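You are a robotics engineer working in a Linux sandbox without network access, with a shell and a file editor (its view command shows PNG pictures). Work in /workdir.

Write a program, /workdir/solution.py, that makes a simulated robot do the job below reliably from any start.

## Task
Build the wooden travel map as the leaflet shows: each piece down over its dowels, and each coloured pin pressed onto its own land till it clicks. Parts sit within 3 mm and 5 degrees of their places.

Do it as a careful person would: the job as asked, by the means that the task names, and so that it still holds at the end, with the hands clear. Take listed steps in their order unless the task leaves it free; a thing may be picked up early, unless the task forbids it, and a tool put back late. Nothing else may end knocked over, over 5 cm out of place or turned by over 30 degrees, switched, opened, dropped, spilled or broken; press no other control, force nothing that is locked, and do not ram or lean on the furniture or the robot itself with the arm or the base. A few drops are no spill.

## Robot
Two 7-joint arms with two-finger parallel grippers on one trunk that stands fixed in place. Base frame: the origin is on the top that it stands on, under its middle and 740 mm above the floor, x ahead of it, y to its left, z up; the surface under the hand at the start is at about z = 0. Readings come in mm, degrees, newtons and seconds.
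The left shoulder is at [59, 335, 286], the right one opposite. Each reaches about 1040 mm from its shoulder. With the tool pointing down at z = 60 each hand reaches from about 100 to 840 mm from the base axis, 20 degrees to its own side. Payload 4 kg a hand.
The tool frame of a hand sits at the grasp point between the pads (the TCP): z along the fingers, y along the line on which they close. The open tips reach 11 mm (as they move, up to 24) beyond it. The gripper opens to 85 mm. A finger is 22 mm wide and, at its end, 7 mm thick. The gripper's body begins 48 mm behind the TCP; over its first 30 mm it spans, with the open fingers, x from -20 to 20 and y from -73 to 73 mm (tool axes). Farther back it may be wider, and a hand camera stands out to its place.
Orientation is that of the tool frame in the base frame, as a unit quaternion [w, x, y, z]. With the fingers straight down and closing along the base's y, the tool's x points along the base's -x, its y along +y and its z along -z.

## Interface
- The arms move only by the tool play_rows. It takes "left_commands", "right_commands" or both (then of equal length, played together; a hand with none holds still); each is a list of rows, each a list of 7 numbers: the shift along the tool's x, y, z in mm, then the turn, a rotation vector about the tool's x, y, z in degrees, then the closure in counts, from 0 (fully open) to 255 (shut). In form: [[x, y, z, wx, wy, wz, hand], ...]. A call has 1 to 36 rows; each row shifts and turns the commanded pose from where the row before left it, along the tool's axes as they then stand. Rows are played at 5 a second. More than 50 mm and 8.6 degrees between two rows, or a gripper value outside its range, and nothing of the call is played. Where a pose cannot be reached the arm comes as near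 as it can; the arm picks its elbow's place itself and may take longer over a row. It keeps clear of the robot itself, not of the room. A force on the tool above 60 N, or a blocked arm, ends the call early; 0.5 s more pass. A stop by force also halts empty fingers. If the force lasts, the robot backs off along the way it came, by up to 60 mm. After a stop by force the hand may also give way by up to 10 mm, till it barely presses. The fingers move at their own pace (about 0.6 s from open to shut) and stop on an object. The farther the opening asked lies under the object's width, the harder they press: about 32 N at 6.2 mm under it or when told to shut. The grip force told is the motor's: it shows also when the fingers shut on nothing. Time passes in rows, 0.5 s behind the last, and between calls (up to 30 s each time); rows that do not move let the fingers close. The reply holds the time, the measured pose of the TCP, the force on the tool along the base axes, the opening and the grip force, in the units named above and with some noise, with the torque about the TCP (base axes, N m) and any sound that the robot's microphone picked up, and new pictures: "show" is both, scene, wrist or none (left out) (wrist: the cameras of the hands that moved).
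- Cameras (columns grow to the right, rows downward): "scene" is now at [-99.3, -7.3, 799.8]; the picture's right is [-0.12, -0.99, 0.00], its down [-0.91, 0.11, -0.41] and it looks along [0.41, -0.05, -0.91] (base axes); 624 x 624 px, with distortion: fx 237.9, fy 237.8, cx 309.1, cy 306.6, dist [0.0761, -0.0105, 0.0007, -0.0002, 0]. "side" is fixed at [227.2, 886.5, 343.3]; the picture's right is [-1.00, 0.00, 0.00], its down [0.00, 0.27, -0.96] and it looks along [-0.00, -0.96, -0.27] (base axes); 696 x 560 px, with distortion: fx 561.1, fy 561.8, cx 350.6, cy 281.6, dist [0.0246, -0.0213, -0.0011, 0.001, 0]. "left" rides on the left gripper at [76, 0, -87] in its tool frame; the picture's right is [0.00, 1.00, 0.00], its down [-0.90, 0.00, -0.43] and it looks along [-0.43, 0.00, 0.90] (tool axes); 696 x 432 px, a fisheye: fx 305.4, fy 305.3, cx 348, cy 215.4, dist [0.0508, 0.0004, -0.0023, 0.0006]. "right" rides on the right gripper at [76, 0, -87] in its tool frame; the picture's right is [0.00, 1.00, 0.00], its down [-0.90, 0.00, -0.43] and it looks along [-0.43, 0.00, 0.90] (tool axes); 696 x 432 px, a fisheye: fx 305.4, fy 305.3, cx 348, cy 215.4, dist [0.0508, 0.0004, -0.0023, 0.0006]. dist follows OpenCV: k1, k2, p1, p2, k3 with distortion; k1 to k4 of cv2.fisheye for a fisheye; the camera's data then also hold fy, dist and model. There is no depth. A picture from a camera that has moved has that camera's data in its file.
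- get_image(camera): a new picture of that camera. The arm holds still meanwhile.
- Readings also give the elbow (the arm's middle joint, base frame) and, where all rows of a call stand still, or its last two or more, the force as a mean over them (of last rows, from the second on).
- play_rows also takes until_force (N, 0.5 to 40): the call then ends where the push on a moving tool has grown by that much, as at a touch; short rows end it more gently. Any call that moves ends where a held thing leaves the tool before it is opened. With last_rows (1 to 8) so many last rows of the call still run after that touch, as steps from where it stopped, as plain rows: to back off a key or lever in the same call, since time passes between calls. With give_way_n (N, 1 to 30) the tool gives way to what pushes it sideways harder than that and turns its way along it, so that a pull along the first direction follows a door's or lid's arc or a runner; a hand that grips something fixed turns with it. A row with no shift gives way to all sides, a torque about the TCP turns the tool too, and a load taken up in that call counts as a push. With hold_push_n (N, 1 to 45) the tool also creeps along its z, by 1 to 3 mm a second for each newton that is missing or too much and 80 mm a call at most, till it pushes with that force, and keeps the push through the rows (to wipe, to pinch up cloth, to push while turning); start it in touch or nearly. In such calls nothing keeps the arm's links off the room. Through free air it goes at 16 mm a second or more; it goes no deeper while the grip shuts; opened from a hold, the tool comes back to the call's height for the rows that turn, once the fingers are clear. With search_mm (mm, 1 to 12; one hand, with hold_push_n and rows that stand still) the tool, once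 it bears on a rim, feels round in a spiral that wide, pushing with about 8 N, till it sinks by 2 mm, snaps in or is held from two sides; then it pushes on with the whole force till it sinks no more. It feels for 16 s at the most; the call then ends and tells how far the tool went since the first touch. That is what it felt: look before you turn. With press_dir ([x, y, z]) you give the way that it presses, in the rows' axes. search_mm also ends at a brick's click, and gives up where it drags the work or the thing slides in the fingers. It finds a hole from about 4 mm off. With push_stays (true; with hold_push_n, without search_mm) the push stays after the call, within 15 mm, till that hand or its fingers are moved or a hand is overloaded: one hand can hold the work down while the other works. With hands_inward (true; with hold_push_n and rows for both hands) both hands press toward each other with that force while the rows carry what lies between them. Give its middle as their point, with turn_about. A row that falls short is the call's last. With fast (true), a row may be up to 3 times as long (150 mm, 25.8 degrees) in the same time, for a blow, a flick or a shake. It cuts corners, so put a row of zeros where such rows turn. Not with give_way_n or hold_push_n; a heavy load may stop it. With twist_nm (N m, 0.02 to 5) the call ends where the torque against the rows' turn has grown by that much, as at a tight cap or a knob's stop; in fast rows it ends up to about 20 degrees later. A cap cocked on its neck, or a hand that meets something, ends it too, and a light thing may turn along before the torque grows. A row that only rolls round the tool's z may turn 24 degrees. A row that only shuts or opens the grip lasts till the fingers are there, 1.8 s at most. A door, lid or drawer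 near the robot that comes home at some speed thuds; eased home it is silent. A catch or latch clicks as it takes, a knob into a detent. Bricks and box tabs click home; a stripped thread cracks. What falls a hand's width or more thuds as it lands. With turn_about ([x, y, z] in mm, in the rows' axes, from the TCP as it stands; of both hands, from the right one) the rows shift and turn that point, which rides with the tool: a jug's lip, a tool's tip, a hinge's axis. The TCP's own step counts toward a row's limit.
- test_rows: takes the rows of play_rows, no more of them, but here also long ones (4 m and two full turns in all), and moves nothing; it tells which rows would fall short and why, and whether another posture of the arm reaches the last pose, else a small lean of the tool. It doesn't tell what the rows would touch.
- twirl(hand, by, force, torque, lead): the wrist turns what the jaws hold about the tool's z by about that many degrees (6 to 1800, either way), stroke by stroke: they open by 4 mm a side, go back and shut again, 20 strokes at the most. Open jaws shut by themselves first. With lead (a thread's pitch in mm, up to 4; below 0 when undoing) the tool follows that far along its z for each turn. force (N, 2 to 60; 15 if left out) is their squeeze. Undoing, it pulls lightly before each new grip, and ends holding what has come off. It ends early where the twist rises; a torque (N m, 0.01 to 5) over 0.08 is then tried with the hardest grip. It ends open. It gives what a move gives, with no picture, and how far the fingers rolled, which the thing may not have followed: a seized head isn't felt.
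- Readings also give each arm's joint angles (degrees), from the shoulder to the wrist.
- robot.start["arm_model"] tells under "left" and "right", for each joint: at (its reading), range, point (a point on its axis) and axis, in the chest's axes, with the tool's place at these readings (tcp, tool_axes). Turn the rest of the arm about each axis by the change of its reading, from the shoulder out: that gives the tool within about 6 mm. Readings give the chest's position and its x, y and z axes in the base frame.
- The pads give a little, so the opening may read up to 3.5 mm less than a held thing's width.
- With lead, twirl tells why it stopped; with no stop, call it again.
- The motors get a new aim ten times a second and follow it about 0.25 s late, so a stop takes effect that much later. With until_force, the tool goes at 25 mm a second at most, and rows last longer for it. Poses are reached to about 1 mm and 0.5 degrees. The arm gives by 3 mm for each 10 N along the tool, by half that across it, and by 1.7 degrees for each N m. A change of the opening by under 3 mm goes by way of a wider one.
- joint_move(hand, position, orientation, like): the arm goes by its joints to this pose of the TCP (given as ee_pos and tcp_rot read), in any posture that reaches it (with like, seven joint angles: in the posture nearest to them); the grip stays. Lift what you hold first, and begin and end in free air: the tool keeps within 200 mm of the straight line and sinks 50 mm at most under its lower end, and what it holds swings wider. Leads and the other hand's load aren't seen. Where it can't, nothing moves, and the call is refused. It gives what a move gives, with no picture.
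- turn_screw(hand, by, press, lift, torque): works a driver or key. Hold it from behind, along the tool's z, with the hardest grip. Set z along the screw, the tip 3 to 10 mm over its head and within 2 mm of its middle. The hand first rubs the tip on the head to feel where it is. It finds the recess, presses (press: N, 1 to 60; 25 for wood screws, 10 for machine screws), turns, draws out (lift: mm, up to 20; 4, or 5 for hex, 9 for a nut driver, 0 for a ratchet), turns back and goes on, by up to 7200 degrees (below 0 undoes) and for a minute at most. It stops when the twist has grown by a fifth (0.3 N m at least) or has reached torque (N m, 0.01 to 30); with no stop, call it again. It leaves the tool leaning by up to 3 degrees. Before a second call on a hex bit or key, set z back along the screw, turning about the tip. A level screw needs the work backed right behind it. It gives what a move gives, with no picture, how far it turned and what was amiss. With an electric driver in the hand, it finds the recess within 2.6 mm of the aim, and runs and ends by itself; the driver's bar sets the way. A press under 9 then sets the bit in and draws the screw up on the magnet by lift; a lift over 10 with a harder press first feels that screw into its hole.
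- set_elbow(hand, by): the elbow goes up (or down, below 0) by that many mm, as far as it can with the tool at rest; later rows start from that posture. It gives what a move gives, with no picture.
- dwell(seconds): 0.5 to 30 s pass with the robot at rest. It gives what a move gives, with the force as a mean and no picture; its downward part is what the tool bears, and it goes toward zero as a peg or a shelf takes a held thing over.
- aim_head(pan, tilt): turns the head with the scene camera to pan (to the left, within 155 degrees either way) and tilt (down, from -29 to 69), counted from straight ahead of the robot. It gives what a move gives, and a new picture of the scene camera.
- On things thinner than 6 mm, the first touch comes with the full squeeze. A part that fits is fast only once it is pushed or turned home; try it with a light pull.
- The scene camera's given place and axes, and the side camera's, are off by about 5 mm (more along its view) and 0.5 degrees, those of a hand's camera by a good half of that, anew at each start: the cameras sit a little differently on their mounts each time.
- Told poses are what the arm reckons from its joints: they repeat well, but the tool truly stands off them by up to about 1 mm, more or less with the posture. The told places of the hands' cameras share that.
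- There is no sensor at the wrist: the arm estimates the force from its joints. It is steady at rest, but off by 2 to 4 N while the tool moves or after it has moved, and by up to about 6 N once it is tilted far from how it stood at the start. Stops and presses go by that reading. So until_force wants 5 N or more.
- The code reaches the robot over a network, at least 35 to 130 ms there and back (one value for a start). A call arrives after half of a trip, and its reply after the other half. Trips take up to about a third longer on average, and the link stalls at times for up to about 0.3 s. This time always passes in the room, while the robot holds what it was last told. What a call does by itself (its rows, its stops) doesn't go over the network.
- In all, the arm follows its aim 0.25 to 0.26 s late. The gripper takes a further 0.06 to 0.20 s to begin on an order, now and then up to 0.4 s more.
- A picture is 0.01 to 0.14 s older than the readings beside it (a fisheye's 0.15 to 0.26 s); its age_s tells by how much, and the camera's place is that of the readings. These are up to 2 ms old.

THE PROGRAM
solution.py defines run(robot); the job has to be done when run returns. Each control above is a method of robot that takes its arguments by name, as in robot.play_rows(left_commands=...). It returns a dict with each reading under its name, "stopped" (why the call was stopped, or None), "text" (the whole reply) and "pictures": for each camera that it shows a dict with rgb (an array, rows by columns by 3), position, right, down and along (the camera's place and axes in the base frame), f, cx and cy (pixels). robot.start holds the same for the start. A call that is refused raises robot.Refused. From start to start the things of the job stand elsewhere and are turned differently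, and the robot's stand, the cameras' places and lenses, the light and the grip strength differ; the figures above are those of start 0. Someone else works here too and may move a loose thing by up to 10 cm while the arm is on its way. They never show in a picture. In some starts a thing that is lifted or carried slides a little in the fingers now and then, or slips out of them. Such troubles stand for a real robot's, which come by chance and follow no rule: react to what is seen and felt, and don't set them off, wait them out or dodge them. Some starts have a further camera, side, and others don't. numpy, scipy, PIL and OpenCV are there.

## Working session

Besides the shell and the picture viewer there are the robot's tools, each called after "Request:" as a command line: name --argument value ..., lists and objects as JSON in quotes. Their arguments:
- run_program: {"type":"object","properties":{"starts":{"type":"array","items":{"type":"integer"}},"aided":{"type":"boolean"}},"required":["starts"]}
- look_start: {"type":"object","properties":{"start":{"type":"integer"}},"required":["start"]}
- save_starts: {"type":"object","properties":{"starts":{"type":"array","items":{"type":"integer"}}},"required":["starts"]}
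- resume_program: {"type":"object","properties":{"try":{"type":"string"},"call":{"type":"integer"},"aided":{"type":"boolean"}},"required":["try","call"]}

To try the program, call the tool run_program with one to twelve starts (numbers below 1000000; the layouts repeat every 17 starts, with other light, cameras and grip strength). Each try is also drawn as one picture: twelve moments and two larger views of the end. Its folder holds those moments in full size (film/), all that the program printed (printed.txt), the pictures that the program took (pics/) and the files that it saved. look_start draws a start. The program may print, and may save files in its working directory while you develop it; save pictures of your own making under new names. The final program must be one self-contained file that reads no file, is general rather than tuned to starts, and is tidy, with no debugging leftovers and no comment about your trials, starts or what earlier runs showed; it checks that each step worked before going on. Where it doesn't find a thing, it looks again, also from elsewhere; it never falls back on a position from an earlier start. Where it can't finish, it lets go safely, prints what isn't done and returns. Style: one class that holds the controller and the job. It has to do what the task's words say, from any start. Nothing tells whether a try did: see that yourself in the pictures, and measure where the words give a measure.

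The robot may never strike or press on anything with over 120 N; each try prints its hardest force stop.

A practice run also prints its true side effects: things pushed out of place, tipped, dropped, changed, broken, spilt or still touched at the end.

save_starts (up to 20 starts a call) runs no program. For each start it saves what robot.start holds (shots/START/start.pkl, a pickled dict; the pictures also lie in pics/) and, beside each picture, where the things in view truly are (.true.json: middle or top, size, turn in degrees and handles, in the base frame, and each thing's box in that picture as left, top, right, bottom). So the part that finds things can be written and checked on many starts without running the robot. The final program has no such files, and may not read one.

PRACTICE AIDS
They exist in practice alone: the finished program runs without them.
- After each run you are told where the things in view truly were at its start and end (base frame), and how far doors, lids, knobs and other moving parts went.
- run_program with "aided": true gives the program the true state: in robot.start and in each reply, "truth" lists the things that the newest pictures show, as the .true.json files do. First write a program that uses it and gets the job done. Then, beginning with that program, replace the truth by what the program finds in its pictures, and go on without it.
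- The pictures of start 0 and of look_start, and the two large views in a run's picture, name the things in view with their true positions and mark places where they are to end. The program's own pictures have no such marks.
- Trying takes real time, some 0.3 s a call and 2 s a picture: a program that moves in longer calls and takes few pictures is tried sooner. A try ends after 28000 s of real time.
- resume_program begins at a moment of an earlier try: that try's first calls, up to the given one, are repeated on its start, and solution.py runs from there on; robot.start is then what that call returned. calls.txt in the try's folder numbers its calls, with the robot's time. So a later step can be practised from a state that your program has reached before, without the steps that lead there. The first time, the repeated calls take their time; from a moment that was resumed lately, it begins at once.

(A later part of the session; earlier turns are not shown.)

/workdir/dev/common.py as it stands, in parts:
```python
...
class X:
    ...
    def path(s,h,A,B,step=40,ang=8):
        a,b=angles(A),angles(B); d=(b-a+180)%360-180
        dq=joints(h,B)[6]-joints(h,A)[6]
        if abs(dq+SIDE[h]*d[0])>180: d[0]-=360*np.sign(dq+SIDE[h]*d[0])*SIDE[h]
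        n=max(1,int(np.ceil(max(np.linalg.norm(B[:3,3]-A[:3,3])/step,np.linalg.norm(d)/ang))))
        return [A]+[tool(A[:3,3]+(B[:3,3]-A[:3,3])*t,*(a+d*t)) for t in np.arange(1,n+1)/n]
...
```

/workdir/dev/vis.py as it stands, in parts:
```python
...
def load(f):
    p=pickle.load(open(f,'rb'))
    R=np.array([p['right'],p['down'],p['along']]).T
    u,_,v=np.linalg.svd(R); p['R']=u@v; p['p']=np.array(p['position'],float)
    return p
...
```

```bash
cd /workdir; ls; ls dev runs runs/005_start0; cat dev/common.py; cat runs/005_start0/printed.txt | cut -c1-220 | head -120
```

```text
dev
pics
runs
shots
solution.py
start0
dev:
board_ba.pkl
boardba.py
common.py
dowels.pkl
dowels.py
dowels2.py
he.py
pieces.pkl
pieces.py
pieces2.pkl
pieces2.py
pin.py
sw.py
vis.py

runs:
002_start0
003_start0
004_start0
005_start0

runs/005_start0:
a0.pkl
a1.pkl
a2.pkl
a3.pkl
a4.pkl
a5.pkl
a6.pkl
calls.txt
film
film.png
p0.pkl
p1.pkl
p2.pkl
p3.pkl
p4_20_0.pkl
p4_30_0.pkl
p5.pkl
p6.pkl
p7.pkl
pics
printed.txt
solution.py
import numpy as np, pickle, cv2, re
from scipy.spatial.transform import Rotation as Rot
np.set_printoptions(precision=2,suppress=True,linewidth=170)
DOWN=np.diag([-1.,1.,-1.])
SIDE={'left':1,'right':-1}
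def unit(v): return v/np.linalg.norm(v,axis=-1,keepdims=True)
def frame(p,R):
    T=np.eye(4); T[:3,:3]=R; T[:3,3]=p; return T
def tool(p,yaw=0,pitch=0,roll=0): return frame(p,Rot.from_euler('ZYX',[yaw,pitch,roll],degrees=True).as_matrix()@DOWN)
def angles(T): return Rot.from_matrix(T[:3,:3]@DOWN).as_euler('ZYX',degrees=True)
def turn(a,b,ax): return np.degrees(np.arctan2((np.cross(a,b)*ax).sum(-1),(a*b).sum(-1)))
def joints(hand,T,sw=15):
    m=np.array([1,-SIDE[hand],1]); z=T[...,:3,2]*m; x=T[...,:3,0]*m
    W=T[...,:3,3]*m-309.5*z-(59,-335,286)
    d=np.linalg.norm(W,axis=-1,keepdims=True); u=W/d
    out=unit(np.cross(u,[0,0,1.])); up=np.cross(out,u)
    al=np.clip((d*d+421**2-314.5**2)/(2*d),-420,420)
    E=u*al+np.sqrt(421**2-al**2)*(up*np.cos(np.radians(sw))+out*np.sin(np.radians(sw)))
    a=unit(E); b=unit(W-E); s=unit(np.cross([0,0,1.],a)); e=unit(np.cross(a,b)); w=unit(np.cross(b,z))
    return np.stack([np.degrees(np.arctan2(a[...,1],a[...,0])),np.degrees(np.arccos(a[...,2])),-turn(s,e,a),turn(a,b,e),-turn(e,w,b),turn(b,z,w),-turn(np.cross(w,z),-x,z)],-1)
class X:
    def __init__(s,robot):
        s.r=robot; s.now=robot.start; s.grip={'left':0,'right':0}
    def pose(s,h):
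        q=s.now[h+'_tcp_rot']; return frame(s.now[h+'_ee_pos'],Rot.from_quat([*q[1:],q[0]]).as_matrix())
    def swivel(s,h):
        S=np.array([59,335*SIDE[h],286.]); T=s.pose(h); u=unit(T[:3,3]-309.5*T[:3,2]-S); out=unit(np.cross([0,0,1],u))*SIDE[h]
        e=np.array(s.now[h+'_elbow'])-S; up=unit(np.array([0,0,1])-u*u[2]); return np.degrees(np.arctan2(e@out,e@up))
    def path(s,h,A,B,step=40,ang=8):
        a,b=angles(A),angles(B); d=(b-a+180)%360-180
        dq=joints(h,B)[6]-joints(h,A)[6]
        if abs(dq+SIDE[h]*d[0])>180: d[0]-=360*np.sign(dq+SIDE[h]*d[0])*SIDE[h]
        n=max(1,int(np.ceil(max(np.linalg.norm(B[:3,3]-A[:3,3])/step,np.linalg.norm(d)/ang))))
        return [A]+[tool(A[:3,3]+(B[:3,3]-A[:3,3])*t,*(a+d*t)) for t in np.arange(1,n+1)/n]
    def rows(s,h,path):
        out=[]
        for A,B in zip(path,path[1:]):
            D=np.linalg.inv(A)@B; out.append([*D[:3,3].tolist(),*Rot.from_matrix(D[:3,:3]).as_rotvec(degrees=True).tolist(),s.grip[h]])
        return out
    def play(s,h,rows,**kw):
        for i in range(0,len(rows),36):
            s.now=s.r.play_rows(**{h+'_commands':rows[i:i+36]},**(kw if i+36>=len(rows) else {}))
        extra=[l for l in s.now['text'].split('\n') if not re.match(r'(left|right)(_| joints)|time|chest|head',l)]
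        if extra: print('   ',[e[:300] for e in extra])
    def say(s,h,tag=''):
        l=s.now; print(tag,l[h+'_ee_pos'],angles(s.pose(h)).round(1),l[h+'_wrist_force'],l[h+'_opening'],l[h+'_grip_force'])
    def go(s,h,T,step=40,still=0,name=None,**kw):
        if name: kw['show']='wrist'; still=max(still,2)
        s.play(h,s.rows(h,s.path(h,s.pose(h),T,step))+[[0,0,0,0,0,0,s.grip[h]]]*still,**kw)
        (s.say(h,'go err %s'%(s.pose(h)[:3,3]-T[:3,3]).round(1)) if kw else 0)
        if name: s.save(h,name)
    def shut(s,h,c,name=None):
        s.grip[h]=c; s.play(h,[[0,0,0,0,0,0,c]]*3,**({'show':'wrist'} if name else {})); s.say(h,f'grip {c}')
        if name: s.save(h,name)
    def save(s,h,name):
        p=dict(s.now['pictures'][h]) if h in s.now['pictures'] else dict(s.r.get_image(camera=h)['pictures'][h])
        p['reading']={k:v for k,v in s.now.items() if k!='pictures'}; p['hand']=h
        pickle.dump(p,open(name+'.pkl','wb'))
    def jm(s,h,T,sw=15):
        q=Rot.from_matrix(T[:3,:3]).as_quat(); like=joints(h,T,sw)
        s.now=s.r.joint_move(hand=h,position=T[:3,3].tolist(),orientation=[float(q[3]),*q[:3].tolist()],like=like.tolist())
        s.say(h,'jm %s'%like)
    def cam(s,c,yaw,pitch):
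        T=tool(c,yaw,pitch); T[:3,3]-=T[:3,:3]@[76,0,-87]; return T
jm [-93.03  11.53 -75.27 113.8   12.45  63.77 102.48] [329.6, 479.8, 250.1] [90.2  0.2 -0.2] [-1.8, -1.9, 0.2] 85.3 0.1
jm [-93.03  11.53 -75.27 113.8   12.45  63.77 102.48] [329.9, -480.2, 249.8] [-90.1   0.2   0.3] [2.6, 0.6, -0.2] 85.3 0.0
grip 165 [431.3, -404.5, 109.4] [-29.8   0.2  -0.1] [1.1, 0.5, 0.2] 30.3 0.1
go err [-0.4 -0.5  0.2] [431.6, -405.4, 35.7] [-29.8   0.2  -0.1] [1.8, -0.8, 0.9] 30.3 0.0
grip 255 [431.6, -405.4, 35.7] [-30.3   0.2  -0.2] [1.3, -0.8, 0.2] 12.9 31.6
go err [-0.6  0.2  0.3] [431.4, -404.7, 90.3] [-29.8  -0.4  -0.2] [0.8, 0.3, -0.1] 12.9 31.3
go err [ 0.5 -0.6  0.1] [364.4, -171.0, 61.8] [-40.6   0.1   0.3] [0.3, -0.9, 0.7] 12.9 31.9
offset (3, 0)
go err [-0.5  0.4  0.1] [366.4, -170.0, 61.8] [-41.1  -0.2  -0.2] [0.5, -0.5, -0.3] 12.9 31.7
    ["stopped in row 4 (right hand): the force on the tool changed by as much as was asked; the commanded pose now lies on the row's line, as far along as the tool got"]
go err [-0.2  0.5 11.4] [366.7, -169.9, 58.1] [-41.1  -0.2  -0.2] [0.9, -0.2, 1.0] 12.9 31.4
   height 7.399999999999999
offset (2, 0)
go err [-0.8 -0.7 -0.7] [365.1, -171.1, 61.0] [-41.    0.    0.1] [1.0, 0.4, 0.7] 12.9 31.8
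    ["stopped in row 4 (right hand): the force on the tool changed by as much as was asked; the commanded pose now lies on the row's line, as far along as the tool got"]
go err [ 0.8  0.2 11.1] [366.7, -170.2, 57.8] [-41.    0.    0.1] [0.0, -0.2, 0.9] 12.9 32.2
   height 7.099999999999994
offset (1.5, 0)
go err [ 0.1 -0.4  0.8] [365.5, -170.8, 62.5] [-40.4   0.    0.1] [0.7, -1.3, 1.4] 12.9 32.1
    ["stopped in row 6 (right hand): the force on the tool changed by as much as was asked; the commanded pose now lies on the row's line, as far along as the tool got"]
go err [-0.8  0.3  3.5] [364.6, -170.1, 50.2] [-40.9  -0.2  -0.3] [1.1, -0.9, 2.4] 12.9 31.9
   height -0.5
offset (0, 1.5)
go err [-0.2 -0.1 -0.6] [363.7, -169.0, 61.1] [-40.9   0.1   0.1] [1.5, -1.1, 0.0] 12.9 31.6
    ["stopped in row 4 (right hand): the force on the tool changed by as much as was asked; the commanded pose now lies on the row's line, as far along as the tool got"]
go err [-0.  -0.  11.2] [363.9, -168.9, 57.9] [-40.9   0.1   0.1] [1.1, -1.2, 1.5] 12.9 32.2
   height 7.199999999999996
offset (0, 1)
go err [-0.4  0.5 -0.7] [363.5, -168.9, 61.0] [-40.9   0.    0.1] [1.4, -1.2, 1.7] 12.9 32.2
    ["stopped in row 4 (right hand): the force on the tool changed by as much as was asked; the commanded pose now lies on the row's line, as far along as the tool got"]
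go err [-0.   0.4 11. ] [363.9, -169.0, 57.7] [-40.9   0.    0.1] [1.2, -1.0, 1.3] 12.9 31.5
   height 7.0
offset (0, 0)
go err [-0.1 -0.2  0.1] [363.8, -170.6, 61.8] [-40.5  -0.3  -0.2] [-0.4, -0.7, -0.2] 12.9 31.6
    ["stopped in row 6 (right hand): the force on the tool changed by as much as was asked; the commanded pose now lies on the row's line, as far along as the tool got"]
go err [0.2 0.2 3. ] [364.1, -170.2, 49.7] [-40.9   0.    0.1] [1.2, -0.2, 0.4] 12.9 31.6
   height -1.0
grip 175 [364.1, -170.3, 49.7] [-41.    0.    0.1] [1.1, -0.4, -0.2] 26.9 0.1
go err [ 0.2 -0.2  0.2] [364.1, -170.6, 110.2] [-41.    0.    0.1] [0.9, -0.1, -1.5] 26.9 0.0
grip 150 [271.6, -186.3, 110.1] [ 0.3  0.2 -0.1] [-0.7, -0.9, 0.2] 34.7 0.1
go err [-0.4  0.1  0.3] [270.9, -185.9, 40.3] [-0.2 -0.1  0.2] [0.9, -0.5, 0.8] 34.7 0.1
grip 255 [270.9, -185.9, 40.3] [-0.2 -0.1  0.2] [1.0, -0.6, 1.3] 18.7 32.5
go err [ 0.6  0.6 -0.3] [271.9, -185.4, 109.7] [ 0.3  0.1 -0.3] [0.8, -0.4, -0.7] 18.7 31.3
go err [-0.7  0.4  0.7] [362.9, -170.0, 82.0] [ 0.3 -0.2  0.1] [1.0, -1.1, -0.6] 18.7 32.2
offset (3, 0)
go err [ 1.  -0.2 -0.3] [367.6, -170.6, 81.0] [-0.2 -0.2  0.1] [0.1, -1.1, 0.5] 18.7 31.7
    ["stopped in row 4 (right hand): the force on the tool changed by as much as was asked; the commanded pose now lies on the row's line, as far along as the tool got"]
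go err [-0.3  0.   8.4] [366.3, -170.4, 75.7] [-0.2  0.2 -0.2] [1.3, -0.9, 0.8] 18.7 31.4
   height 5.400000000000006
offset (2, 0)
go err [ 0.3 -0.4 -0.2] [365.9, -170.8, 81.1] [0.3 0.1 0.3] [0.9, -0.1, 0.2] 18.7 31.6
    ["stopped in row 4 (right hand): the force on the tool changed by as much as was asked; the commanded pose now lies on the row's line, as far along as the tool got"]
go err [ 0.4 -0.2  7.9] [366.0, -170.6, 75.2] [ 0.2  0.1 -0.2] [-0.2, -0.9, -0.2] 18.7 32.1
   height 4.900000000000006
push 4.6 [366.0, -170.5, 74.9] [ 0.2  0.1 -0.2] [-0.4, -1.2, 2.4] 18.7 31.6
push 4.6 [366.0, -170.5, 74.9] [ 0.2  0.1 -0.2] [-0.8, -1.7, 5.9] 18.7 31.8
push 2.9 [365.9, -170.5, 73.2] [ 0.2  0.  -0.3] [0.5, -2.2, 6.9] 18.7 31.6
push 1.6 [366.0, -170.3, 71.9] [ 0.2  0.1 -0.2] [-0.9, -2.1, 7.3] 18.7 32.1
    ['heard: snap']
push 0.4 [365.8, -170.5, 70.7] [ 0.2  0.  -0.3] [-0.7, -2.3, 9.0] 18.7 31.6
push 0.3 [365.8, -170.4, 70.6] [ 0.2  0.  -0.3] [-1.4, -3.0, 12.5] 18.7 32.0
push 0.2 [365.8, -170.4, 70.5] [ 0.2  0.  -0.3] [-1.4, -3.1, 16.4] 18.7 31.9
push 0.1 [365.8, -170.3, 70.4] [ 0.2 -0.1 -0.5] [-1.5, -3.5, 18.5] 18.7 31.9
push -0.4 [365.6, -170.0, 69.9] [ 0.2 -0.1 -0.2] [-2.4, -3.9, 22.7] 18.7 31.7
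push -1.6 [365.7, -169.6, 68.7] [ 0.2 -0.1 -0.2] [-2.1, -4.0, 23.8] 18.7 31.9
back [365.5, -169.9, 75.2] [-0.2  0.1 -0.2] [1.0, -0.8, -0.5] 18.7 31.9
pull [365.9, -170.0, 85.7] [-0.2 -0.  -0.2] [0.6, 1.0, -1.1] 18.7 31.1
push [365.8, -170.3, 70.0] [-0.2  0.1 -0.2] [1.1, -0.2, 1.3] 18.7 31.6
grip 150 [365.8, -170.3, 70.0] [-0.2  0.1 -0.2] [0.8, -0.2, 1.5] 35.4 0.0
go err [-0.6 -0.4  0.4] [363.0, -170.8, 130.4] [ 0.2 -0.3 -0. ] [0.1, 0.9, -0.3] 35.4 0.1
```

```bash
cd /workdir; cat dev/vis.py; cat dev/boardba.py; cat dev/he.py; tail -n +95 solution.py
```

```text
import numpy as np, pickle, cv2
from scipy.spatial.transform import Rotation as Rot
from scipy.optimize import least_squares
from scipy import ndimage as ndi
def q2R(q): return Rot.from_quat([q[1],q[2],q[3],q[0]]).as_matrix()
def load(f):
    p=pickle.load(open(f,'rb'))
    R=np.array([p['right'],p['down'],p['along']]).T
    u,_,v=np.linalg.svd(R); p['R']=u@v; p['p']=np.array(p['position'],float)
    return p
def proj(c,P,R=None,p=None):
    R=c['R'] if R is None else R; p=c['p'] if p is None else p
    Q=(np.asarray(P,float)-p)@R
    d=c['dist']
    if c['model']=='fisheye':
        r=np.hypot(Q[...,0],Q[...,1])+1e-9; t=np.arctan2(r,Q[...,2]); t2=t*t
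        s=t*(1+t2*(d[0]+t2*(d[1]+t2*(d[2]+t2*d[3]))))/r
        x,y=Q[...,0]*s,Q[...,1]*s
    else:
        x,y=Q[...,0]/Q[...,2],Q[...,1]/Q[...,2]; r2=x*x+y*y
        k=1+r2*(d[0]+r2*(d[1]+r2*d[4]))
        x,y=x*k+2*d[2]*x*y+d[3]*(r2+2*x*x),y*k+d[2]*(r2+2*y*y)+2*d[3]*x*y
    return np.stack([c['f']*x+c['cx'],c['fy']*y+c['cy']],-1)
def ortho(c,ctr,size,res,z,yaw=-90,R=None,p=None):
    # picture right = local x, up = local y
    w,h=int(size[0]/res),int(size[1]/res)
    u,v=np.meshgrid((np.arange(w)-(w-1)/2)*res,-(np.arange(h)-(h-1)/2)*res)
    a=np.radians(yaw)
    P=np.stack([ctr[0]+np.cos(a)*u-np.sin(a)*v,ctr[1]+np.sin(a)*u+np.cos(a)*v,np.full(u.shape,z)],-1)
    m=proj(c,P,R,p).astype(np.float32)
    return cv2.remap(c['rgb'],m[...,0],m[...,1],cv2.INTER_CUBIC)
def samp(im,uv,order=1): return ndi.map_coordinates(im,[uv[...,1],uv[...,0]],order=order,mode='nearest')
def edges(im,uv,n,reach,ridge=False):
    s=np.arange(-reach-1,reach+1.01,.25); d=np.c_[n[:,1],-n[:,0]]
    pr=sum(samp(im,uv[:,None]+n[:,None]*s[None,:,None]+d[:,None]*a) for a in (-.7,0,.7))/3
    g=ndi.gaussian_filter1d(pr,2.5,axis=1,order=0 if ridge else 1,mode='nearest')*(1 if ridge else -4)
    i=np.clip(g[:,3:-3].argmax(1)+3,1,len(s)-2); k=np.arange(len(i))
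    a,b,c=g[k,i-1],g[k,i],g[k,i+1]
    ok=(b>=a)&(b>=c)
    return s[i]+.25*np.clip((a-c)/(2*(a-2*b+c)-1e-12),-1,1),b*ok
def outline(V,step=1.5,trim=1.5):
    ei=[];t=[]
    for i in range(len(V)):
        L=np.linalg.norm(V[i]-V[(i+1)%len(V)]); n=max(2,int((L-2*trim)/step))
        ei+=[i]*n; t+=list(np.linspace(trim/L,1-trim/L,n))
    return np.array(ei),np.array(t)[:,None]
def normals(c,P,Tn,R=None,p=None):
    uv=proj(c,P,R,p); d=proj(c,P+Tn*.1,R,p)-uv; d/=np.linalg.norm(d,axis=1)[:,None]
    return uv,np.c_[d[:,1],-d[:,0]]
def hull(c,P,step=1.0):
    uv=proj(c,P); h=cv2.convexHull(uv.astype(np.float32),returnPoints=False)[:,0]; h=np.r_[h,h[0]]
    L=np.r_[0,np.cumsum(np.linalg.norm(np.diff(uv[h],axis=0),axis=1))]; s=np.arange(0,L[-1],step)
    j=np.searchsorted(L,s,'right')-1; t=((s-L[j])/(L[j+1]-L[j]))[:,None]
    q=uv[h[j]]*(1-t)+uv[h[j+1]]*t; d=np.roll(q,-1,0)-np.roll(q,1,0); d/=np.linalg.norm(d,axis=1)[:,None]
    n=np.c_[d[:,1],-d[:,0]]; n*=np.sign(((q-q.mean(0))*n).sum())
    return h[j],h[j+1],t,q,n,uv[h].astype(np.float32)
def lathe(prof,xy=(0,0),k=40):
    a=np.arange(k)*2*np.pi/k
    return np.vstack([np.c_[xy[0]+r*np.cos(a),xy[1]+r*np.sin(a),np.full(k,z)] for r,z in prof])
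import sys; sys.path.insert(0,'dev')
from vis import *
from scipy.sparse import lil_matrix
px={
'na':[(56,100),(201,105),(209,138),(236,155),(246,129),(275,137),(293,161),(259,187),(242,231),(226,224),(204,232),(224,263),(216,273),(183,255),(141,202),(133,162),(95,137),(47,127)],
'gr':[(259,77),(290,60),(362,58),(390,73),(378,105),(325,140),(302,121),(294,96)],
'eu':[(466,102),(503,110),(542,108),(537,172),(492,182),(481,200),(455,186),(428,187),(416,200),(399,200),(402,183),(418,177),(413,164),(440,149),(433,128)],
'as':[(547,108),(598,94),(657,83),(722,95),(785,109),(781,150),(742,144),(737,181),(699,201),(695,239),(667,254),(665,283),(646,283),(628,249),(599,291),(579,244),(554,242),(527,270),(505,222),(499,195),(542,185)],
'af':[(408,212),(446,210),(468,221),(493,221),(518,280),(535,281),(511,327),(513,356),(493,403),(465,415),(449,368),(452,331),(441,300),(403,300),(384,270),(388,240)],
'sa':[(241,291),(265,280),(305,301),(343,333),(329,378),(275,438),(270,471),(250,463),(260,368),(238,327)],
'au':[(672,378),(721,343),(734,360),(746,341),(773,390),(761,428),(739,425),(717,412),(677,419)],
'co':[(131,301),(149,365),(186,383),(149,401),(131,438),(113,401),(75,383),(113,365)]}
names=list(px)
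V=np.vstack([(np.array(px[n])-(416,265))*(.5,-.5) for n in names])
E=[];o=0;sl={}
for n in names:
    k=len(px[n]); E+=[(o+i,o+(i+1)%k) for i in range(k)]; sl[n]=slice(o,o+k); o+=k
E=np.array(E)
def samples(V):
    ei=[];t=[]
    for i,(a,b) in enumerate(E):
        L=np.linalg.norm(V[a]-V[b]); n=max(2,int((L-3)/1.5))
        ei+=[i]*n; t+=list(np.linspace(1.5/L,1-1.5/L,n))
    return np.array(ei),np.array(t)
ei,tt=samples(V)
def pts(V,ei,tt): 
    P=V[E[ei,0]]*(1-tt[:,None])+V[E[ei,1]]*tt[:,None]; return np.c_[P,np.zeros(len(P))]
views=[load(f'runs/003_start0/rb{i}.pkl') for i in range(12)]+[load(f'runs/003_start0/lb{i}.pkl') for i in range(9)]
Rb=Rot.from_euler('z',-90,degrees=True).as_matrix(); pb=np.array([422,-15,14.])
def pose(c,x): return Rot.from_rotvec(x[:3]/100).as_matrix()@Rb.T@c['R'], Rb.T@(c['p']-pb)+x[3:]
for c in views:
    g=c['rgb'].astype(np.float32).min(2)*0+c['rgb'][:,:,1]*.6+c['rgb'][:,:,2]*.4
    c['g']=g; c['ridge']=cv2.GaussianBlur(g,(0,0),.7)-cv2.GaussianBlur(g,(0,0),2.5)
    r=c['rgb'].astype(np.float32); c['blue']=cv2.erode(((cv2.GaussianBlur(r[...,2]-r[...,0],(0,0),1))>5).astype(np.uint8),np.ones((5,5)))
def samp(im,uv,order=1): return ndi.map_coordinates(im,[uv[...,1],uv[...,0]],order=order,mode='constant')
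X=np.zeros((len(views),6))
P=pts(V,ei,tt)
for k,c in enumerate(views):
    best=(-1,)
    rd=np.clip(c['ridge'],0,15)*c['blue']
    for dz in (-3,0,3):
      for dx in np.arange(-8,8.1,1):
        for dy in np.arange(-8,8.1,1):
            x=np.array([0,0,0,dx,dy,dz]); s=samp(rd,proj(c,P[::3],*pose(c,x))).sum()
            if s>best[0]: best=(s,x)
    X[k]=best[1]
def measure(c,x,V,w):
    R,p=pose(c,x); P=pts(V,ei,tt); uv=proj(c,P,R,p); d=proj(c,pts(V,ei,tt+.01),R,p)-uv
    d/=np.linalg.norm(d,axis=1)[:,None]; n=np.c_[-d[:,1],d[:,0]]
    s=np.arange(-w,w+.01,.1)
    pr=sum(samp(c['ridge'],uv[:,None]+n[:,None]*s[None,:,None]+d[:,None]*a,3) for a in (-1,0,1))/3
    i=pr.argmax(1); ok=(i>0)&(i<len(s)-1)&(pr.max(1)>4)&(samp(c['blue'],uv,0)>0)
    ok&=(uv[:,0]>8)&(uv[:,0]<688)&(uv[:,1]>5)&(uv[:,1]<427)
    # skip grazing views
    ray=P-p; ok&=-ray[:,2]/np.linalg.norm(ray,axis=1)>.55
    return np.where(ok)[0],(uv+n*s[i][:,None])[ok],n[ok]
V0=V.copy()
for it,w in enumerate([3,2.5,2,1.5,1.5]):
    M=[measure(c,X[k],V,w) for k,c in enumerate(views)]
    def res(z):
        Vv=z[:V.size].reshape(-1,2); Xx=z[V.size:].reshape(-1,6); out=[]
        P=pts(Vv,ei,tt)
        for k,c in enumerate(views):
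            i,uv,n=M[k]; out.append(((proj(c,P[i],*pose(c,Xx[k]))-uv)*n).sum(1))
        out.append((Vv-V0).ravel()*(.03 if it else 3)); out.append(Xx.ravel()*.01)
        return np.concatenate(out)
    z=np.r_[V.ravel(),X.ravel()]
    nr=len(res(z)); S=lil_matrix((nr,len(z))); r=0
    for k in range(len(views)):
        i=M[k][0]; rr=r+np.arange(len(i))
        for e in (0,1):
            for a in (0,1): S[rr,E[ei[i],e]*2+a]=1
        S[r:r+len(i),V.size+6*k:V.size+6*k+6]=1; r+=len(i)
    S[r+np.arange(len(z)),np.arange(len(z))]=1
    from scipy.optimize._numdiff import approx_derivative, group_columns
    g=group_columns(S)
    for _ in range(4):
        f=res(z); J=approx_derivative(res,z,sparsity=(S,g),abs_step=1e-4,method='2-point')
        wt=1/(1+(f/.3)**2); wt[r:]=1
        Jw=J.multiply(wt[:,None]).tocsr()
        z=z-np.linalg.solve((J.T@Jw).toarray(),Jw.T@f)
    V=z[:V.size].reshape(-1,2); X=z[V.size:].reshape(-1,6); f=res(z)[:r]
    print(it,r,np.median(abs(f)),f.std())
np.set_printoptions(precision=2,suppress=True,linewidth=150)
print(X)
pickle.dump(dict(V={n:V[sl[n]] for n in names},poses=[pose(c,x) for c,x in zip(views,X)]),open('dev/board_ba.pkl','wb'))
for n in names: print(n,np.ptp(V[sl[n]],axis=0))
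import sys; sys.path.insert(0,'dev')
from vis import *
np.set_printoptions(precision=2,suppress=True,linewidth=150)
B=pickle.load(open('dev/board_ba.pkl','rb'))
views=[load(f'runs/003_start0/rb{i}.pkl') for i in range(12)]+[load(f'runs/003_start0/lb{i}.pkl') for i in range(9)]
def res(z,full=False):
    out=[]
    for k,(c,(R,p)) in enumerate(zip(views,B['poses'])):
        h=0 if k<12 else 1
        b=z[1+12+6*h:1+12+6*h+6]
        Rb=Rot.from_rotvec(b[:3],degrees=True).as_matrix()@Rot.from_euler('z',-90,degrees=True).as_matrix(); pb=np.array([422,-15,14.])+b[3:]
        e=z[1+6*h:7+6*h]
        Rc=c['R']@Rot.from_rotvec(e[:3],degrees=True).as_matrix(); pc=c['p']+c['R']@e[3:]
        out.append(np.r_[Rot.from_matrix(Rb@R@Rc.T).as_rotvec(degrees=True)*5,Rb@(p*z[0])+pb-pc])
    return np.array(out) if full else np.concatenate(out)
r=least_squares(res,np.r_[1,np.zeros(24)])
print(r.x[0]); print(r.x[1:].reshape(4,6)); f=res(r.x,True); f[:,:3]/=5; print(f)
for c in views[:3]+views[12:14]:
    rd=c['reading']; h='right' if any(c is v for v in views[:3]) else 'left'
    Rt=q2R(rd[h+'_tcp_rot']); print(Rt.T@(c['p']-rd[h+'_ee_pos']),(Rt.T@c['R']).round(4).ravel().tolist())
        x.go(h,T(np.array(d),gz+47,K,off),name='p4_%d_%d'%(d[0]*10,d[1]*10))
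        x.go(h,T(np.array(d),gz+33,K,off),step=3,until_force=6)
        print('   height',x.pose(h)[2,3]-gz-36)
        if x.pose(h)[2,3]-gz-36<5: break
        x.play(h,[[0,0,-8,0,0,0,255]])
    for i in range(10):
        x.play(h,[[0,0,1.5,0,0,0,255]]+[[0,0,0,0,0,0,255]]*2); x.say(h,'push %.1f'%(x.pose(h)[2,3]-gz-36))
    x.save(h,'p5')
    x.play(h,[[0,0,-15,0,0,0,255]]); x.say(h,'back')
    x.play(h,[[0,0,-5,0,0,0,255]]*2,until_force=8); x.say(h,'pull'); x.save(h,'p6')
    x.play(h,[[0,0,5,0,0,0,255]]*3,until_force=8); x.say(h,'push')
    x.shut(h,150); x.go(h,T(0,130,K,off),name='p7')
```

```bash
cd /workdir; mkdir -p tmp; python3 -c "
import sys; sys.path.insert(0,'dev')
from vis import *
ims=[cv2.resize(load(f'runs/005_start0/{n}.pkl')['rgb'][120:380,218:478],None,fx=1.7,fy=1.7,interpolation=cv2.INTER_CUBIC) for n in ['a0','a1','a2','a3','a4','a5','a6','p0','p1','p2','p3','p4_20_0','p5','p6','p7']]
ims.append(ims[0]*0)
cv2.imwrite('tmp/m.png',np.vstack([np.hstack(ims[i:i+4]) for i in (0,4,8,12)])[...,::-1])
"; cat dev/pieces2.py | head -80; cat dev/pin.py | head -60
```

```text
import sys; sys.path.insert(0,'dev')
from pieces import *
old=pickle.load(open('dev/pieces.pkl','rb')); out={}; tiles=[]
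for k,n in enumerate(names):
    V=PR[n]*(400/394.3,240/235.9); ctr=(V.max(0)+V.min(0))/2; V=V-ctr; H=D[2*k:2*k+2]-ctr
    vs=[L(f'{n}{j}') for j in range(3)]; ei,t=outline(V)
    for c in vs: c['top']=c['rgb'][...,0]-.4*c['rgb'][...,1].astype(np.float32); c['bl']=c['rgb'][...,2]-.25*c['rgb'][...,0].astype(np.float32)
    def place(z,P): return Rot.from_euler('z',z[2],degrees=True).apply(P)+[z[0],z[1],0]
    z=np.r_[truth[n],8.5,0,1,np.zeros(6)]
    def pts(z,j,V): return place(z,np.c_[(V[ei]*(1-t)+V[(ei+1)%len(V)]*t)*z[5],np.full(len(ei),z[3])])+np.r_[z[6+2*j:8+2*j],0]
    T2=V[(ei+1)%len(V)]-V[ei]; T2=np.c_[T2/np.linalg.norm(T2,axis=1)[:,None],np.zeros(len(T2))]
    for reach in (6,3,2,1.5):
        M=[]
        for j,c in enumerate(vs):
            Rz=Rot.from_euler('z',z[2],degrees=True)
            uv,nn=normals(c,pts(z,j,V),Rz.apply(T2)); o,s=edges(c['top'],uv,nn,reach); ok=(s>3)&(samp(c['lum'],uv+nn*8)>35)
            M.append((ok,uv+nn*o[:,None],nn))
        res=lambda z,V=V:np.concatenate([((proj(c,pts(z,j,V))-q)*nn).sum(1)[ok]+z[4] for j,(c,(ok,q,nn)) in enumerate(zip(vs,M))]+[z[6:]*.3,[(z[5]-1)*1e4,(z[3]-9)*1e3]])
        r=least_squares(res,z,loss='soft_l1',f_scale=.3); z=r.x
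    r2=least_squares(lambda v:np.r_[res(z,V+v.reshape(-1,2)),v*.3],np.zeros(V.size),loss='soft_l1',f_scale=.3); dv=r2.x.reshape(-1,2)
    print(n,'pose',z[:3],'T,grow px',z[3:5],'view',z[6:],'res %.2f %.2f'%(np.median(abs(r.fun)),np.median(abs(r2.fun))),'dv max %.2f'%abs(dv).max())
    hs=[]
    for h in H:
        x=np.r_[h,3.2]
        for reach in (3,2):
            M=[]
            for j,c in enumerate(vs):
                P=lambda x,j:place(z,lathe([(x[2],z[3])],x[:2]))+np.r_[z[6+2*j:8+2*j],0]
                a_,b_,t_,q,nn,_=hull(c,P(x,j)); o,s=edges(-c['top'],q,nn,reach); M.append((a_,b_,t_,q+nn*o[:,None],nn,s>4))
            x=least_squares(lambda x:np.concatenate([((proj(c,P(x,j)[a_]*(1-t_)+P(x,j)[b_]*t_)-q)*nn).sum(1)[ok] for j,(c,(a_,b_,t_,q,nn,ok)) in enumerate(zip(vs,M))]),x,loss='cauchy',f_scale=.3).x
        hs.append(np.r_[x[:2]-h,x[2]])
    x=np.r_[old[n]['K']-ctr,6,20.5]
    for reach in (3,2,2):
        M=[]
        P=lambda x,j:place(z,lathe([(x[2],z[3]),(x[2],x[3])],x[:2]))+np.r_[z[6+2*j:8+2*j],0]
        for j,c in enumerate(vs):
            a_,b_,t_,q,nn,_=hull(c,P(x,j)); o,s=edges(-c['bl'],q,nn,reach); M.append((a_,b_,t_,q+nn*o[:,None],nn,s>2))
        x=least_squares(lambda x:np.concatenate([((proj(c,P(x,j)[a_]*(1-t_)+P(x,j)[b_]*t_)-q)*nn).sum(1)[ok] for j,(c,(a_,b_,t_,q,nn,ok)) in enumerate(zip(vs,M))]+[[(x[3]-20.6)*50]]),x,loss='cauchy',f_scale=.4).x
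    print('    holes',*hs,'knob',x[2:],x[:2]+ctr,'vs',old[n]['K'])
    out[n]=dict(V=V+dv+ctr,H=H+ctr,K=x[:2]+ctr,print=PR[n],holes=np.array(hs))
pickle.dump(out,open('dev/pieces2.pkl','wb'))
import sys; sys.path.insert(0,'dev')
from pieces import *
def L2(f,h='right'):
    c=load(f); e=np.array(HE[h]); c['p']=c['p']+c['R']@e[3:]; c['R']=c['R']@Rot.from_rotvec(e[:3],degrees=True).as_matrix(); return c
# rectify onto the vertical plane through the pin's axis
tiles=[]
d=pickle.load(open('shots/0/start.pkl','rb'))
for f,xy,z0 in [('runs/002_start0/part1.pkl',(312,-271),0),('runs/002_start0/part0.pkl',(283,-315),0),('runs/002_start0/part1.pkl',(271,-186),6),('runs/002_start0/part0.pkl',(246,1),6),('runs/002_start0/part3.pkl',(312,-271),0),('runs/002_start0/part1.pkl',(283,-315),0)]:
    c=L2(f); prof=[(7,0),(7,9),(7.3,13),(9,17.5),(9.5,21),(9,24),(7.2,26.4),(4,27.7),(0,28)]
    xy=np.array(xy,float)
    P=lathe(prof,xy,60)+(0,0,z0); uv=proj(c,P); u=uv.mean(0).round().astype(int); r=36
    im=cv2.resize(cv2.getRectSubPix(c['rgb'],(2*r+1,2*r+1),tuple(map(float,u))),None,fx=7,fy=7,interpolation=cv2.INTER_CUBIC)
    m=np.zeros(im.shape[:2],np.uint8)
    for i in range(len(prof)-1): cv2.fillConvexPoly(m,cv2.convexHull(((uv[i*60:i*60+120]-u+r+.5)*7).astype(np.int32)),255)
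    im2=im.copy(); cv2.drawContours(im2,cv2.findContours(m,cv2.RETR_LIST,cv2.CHAIN_APPROX_NONE)[0],-1,(0,255,255),1); tiles.append(im2)
cv2.imwrite('/tmp/a.png',np.vstack([np.hstack(tiles[:3]),np.hstack(tiles[3:])])[:,:,::-1])
```

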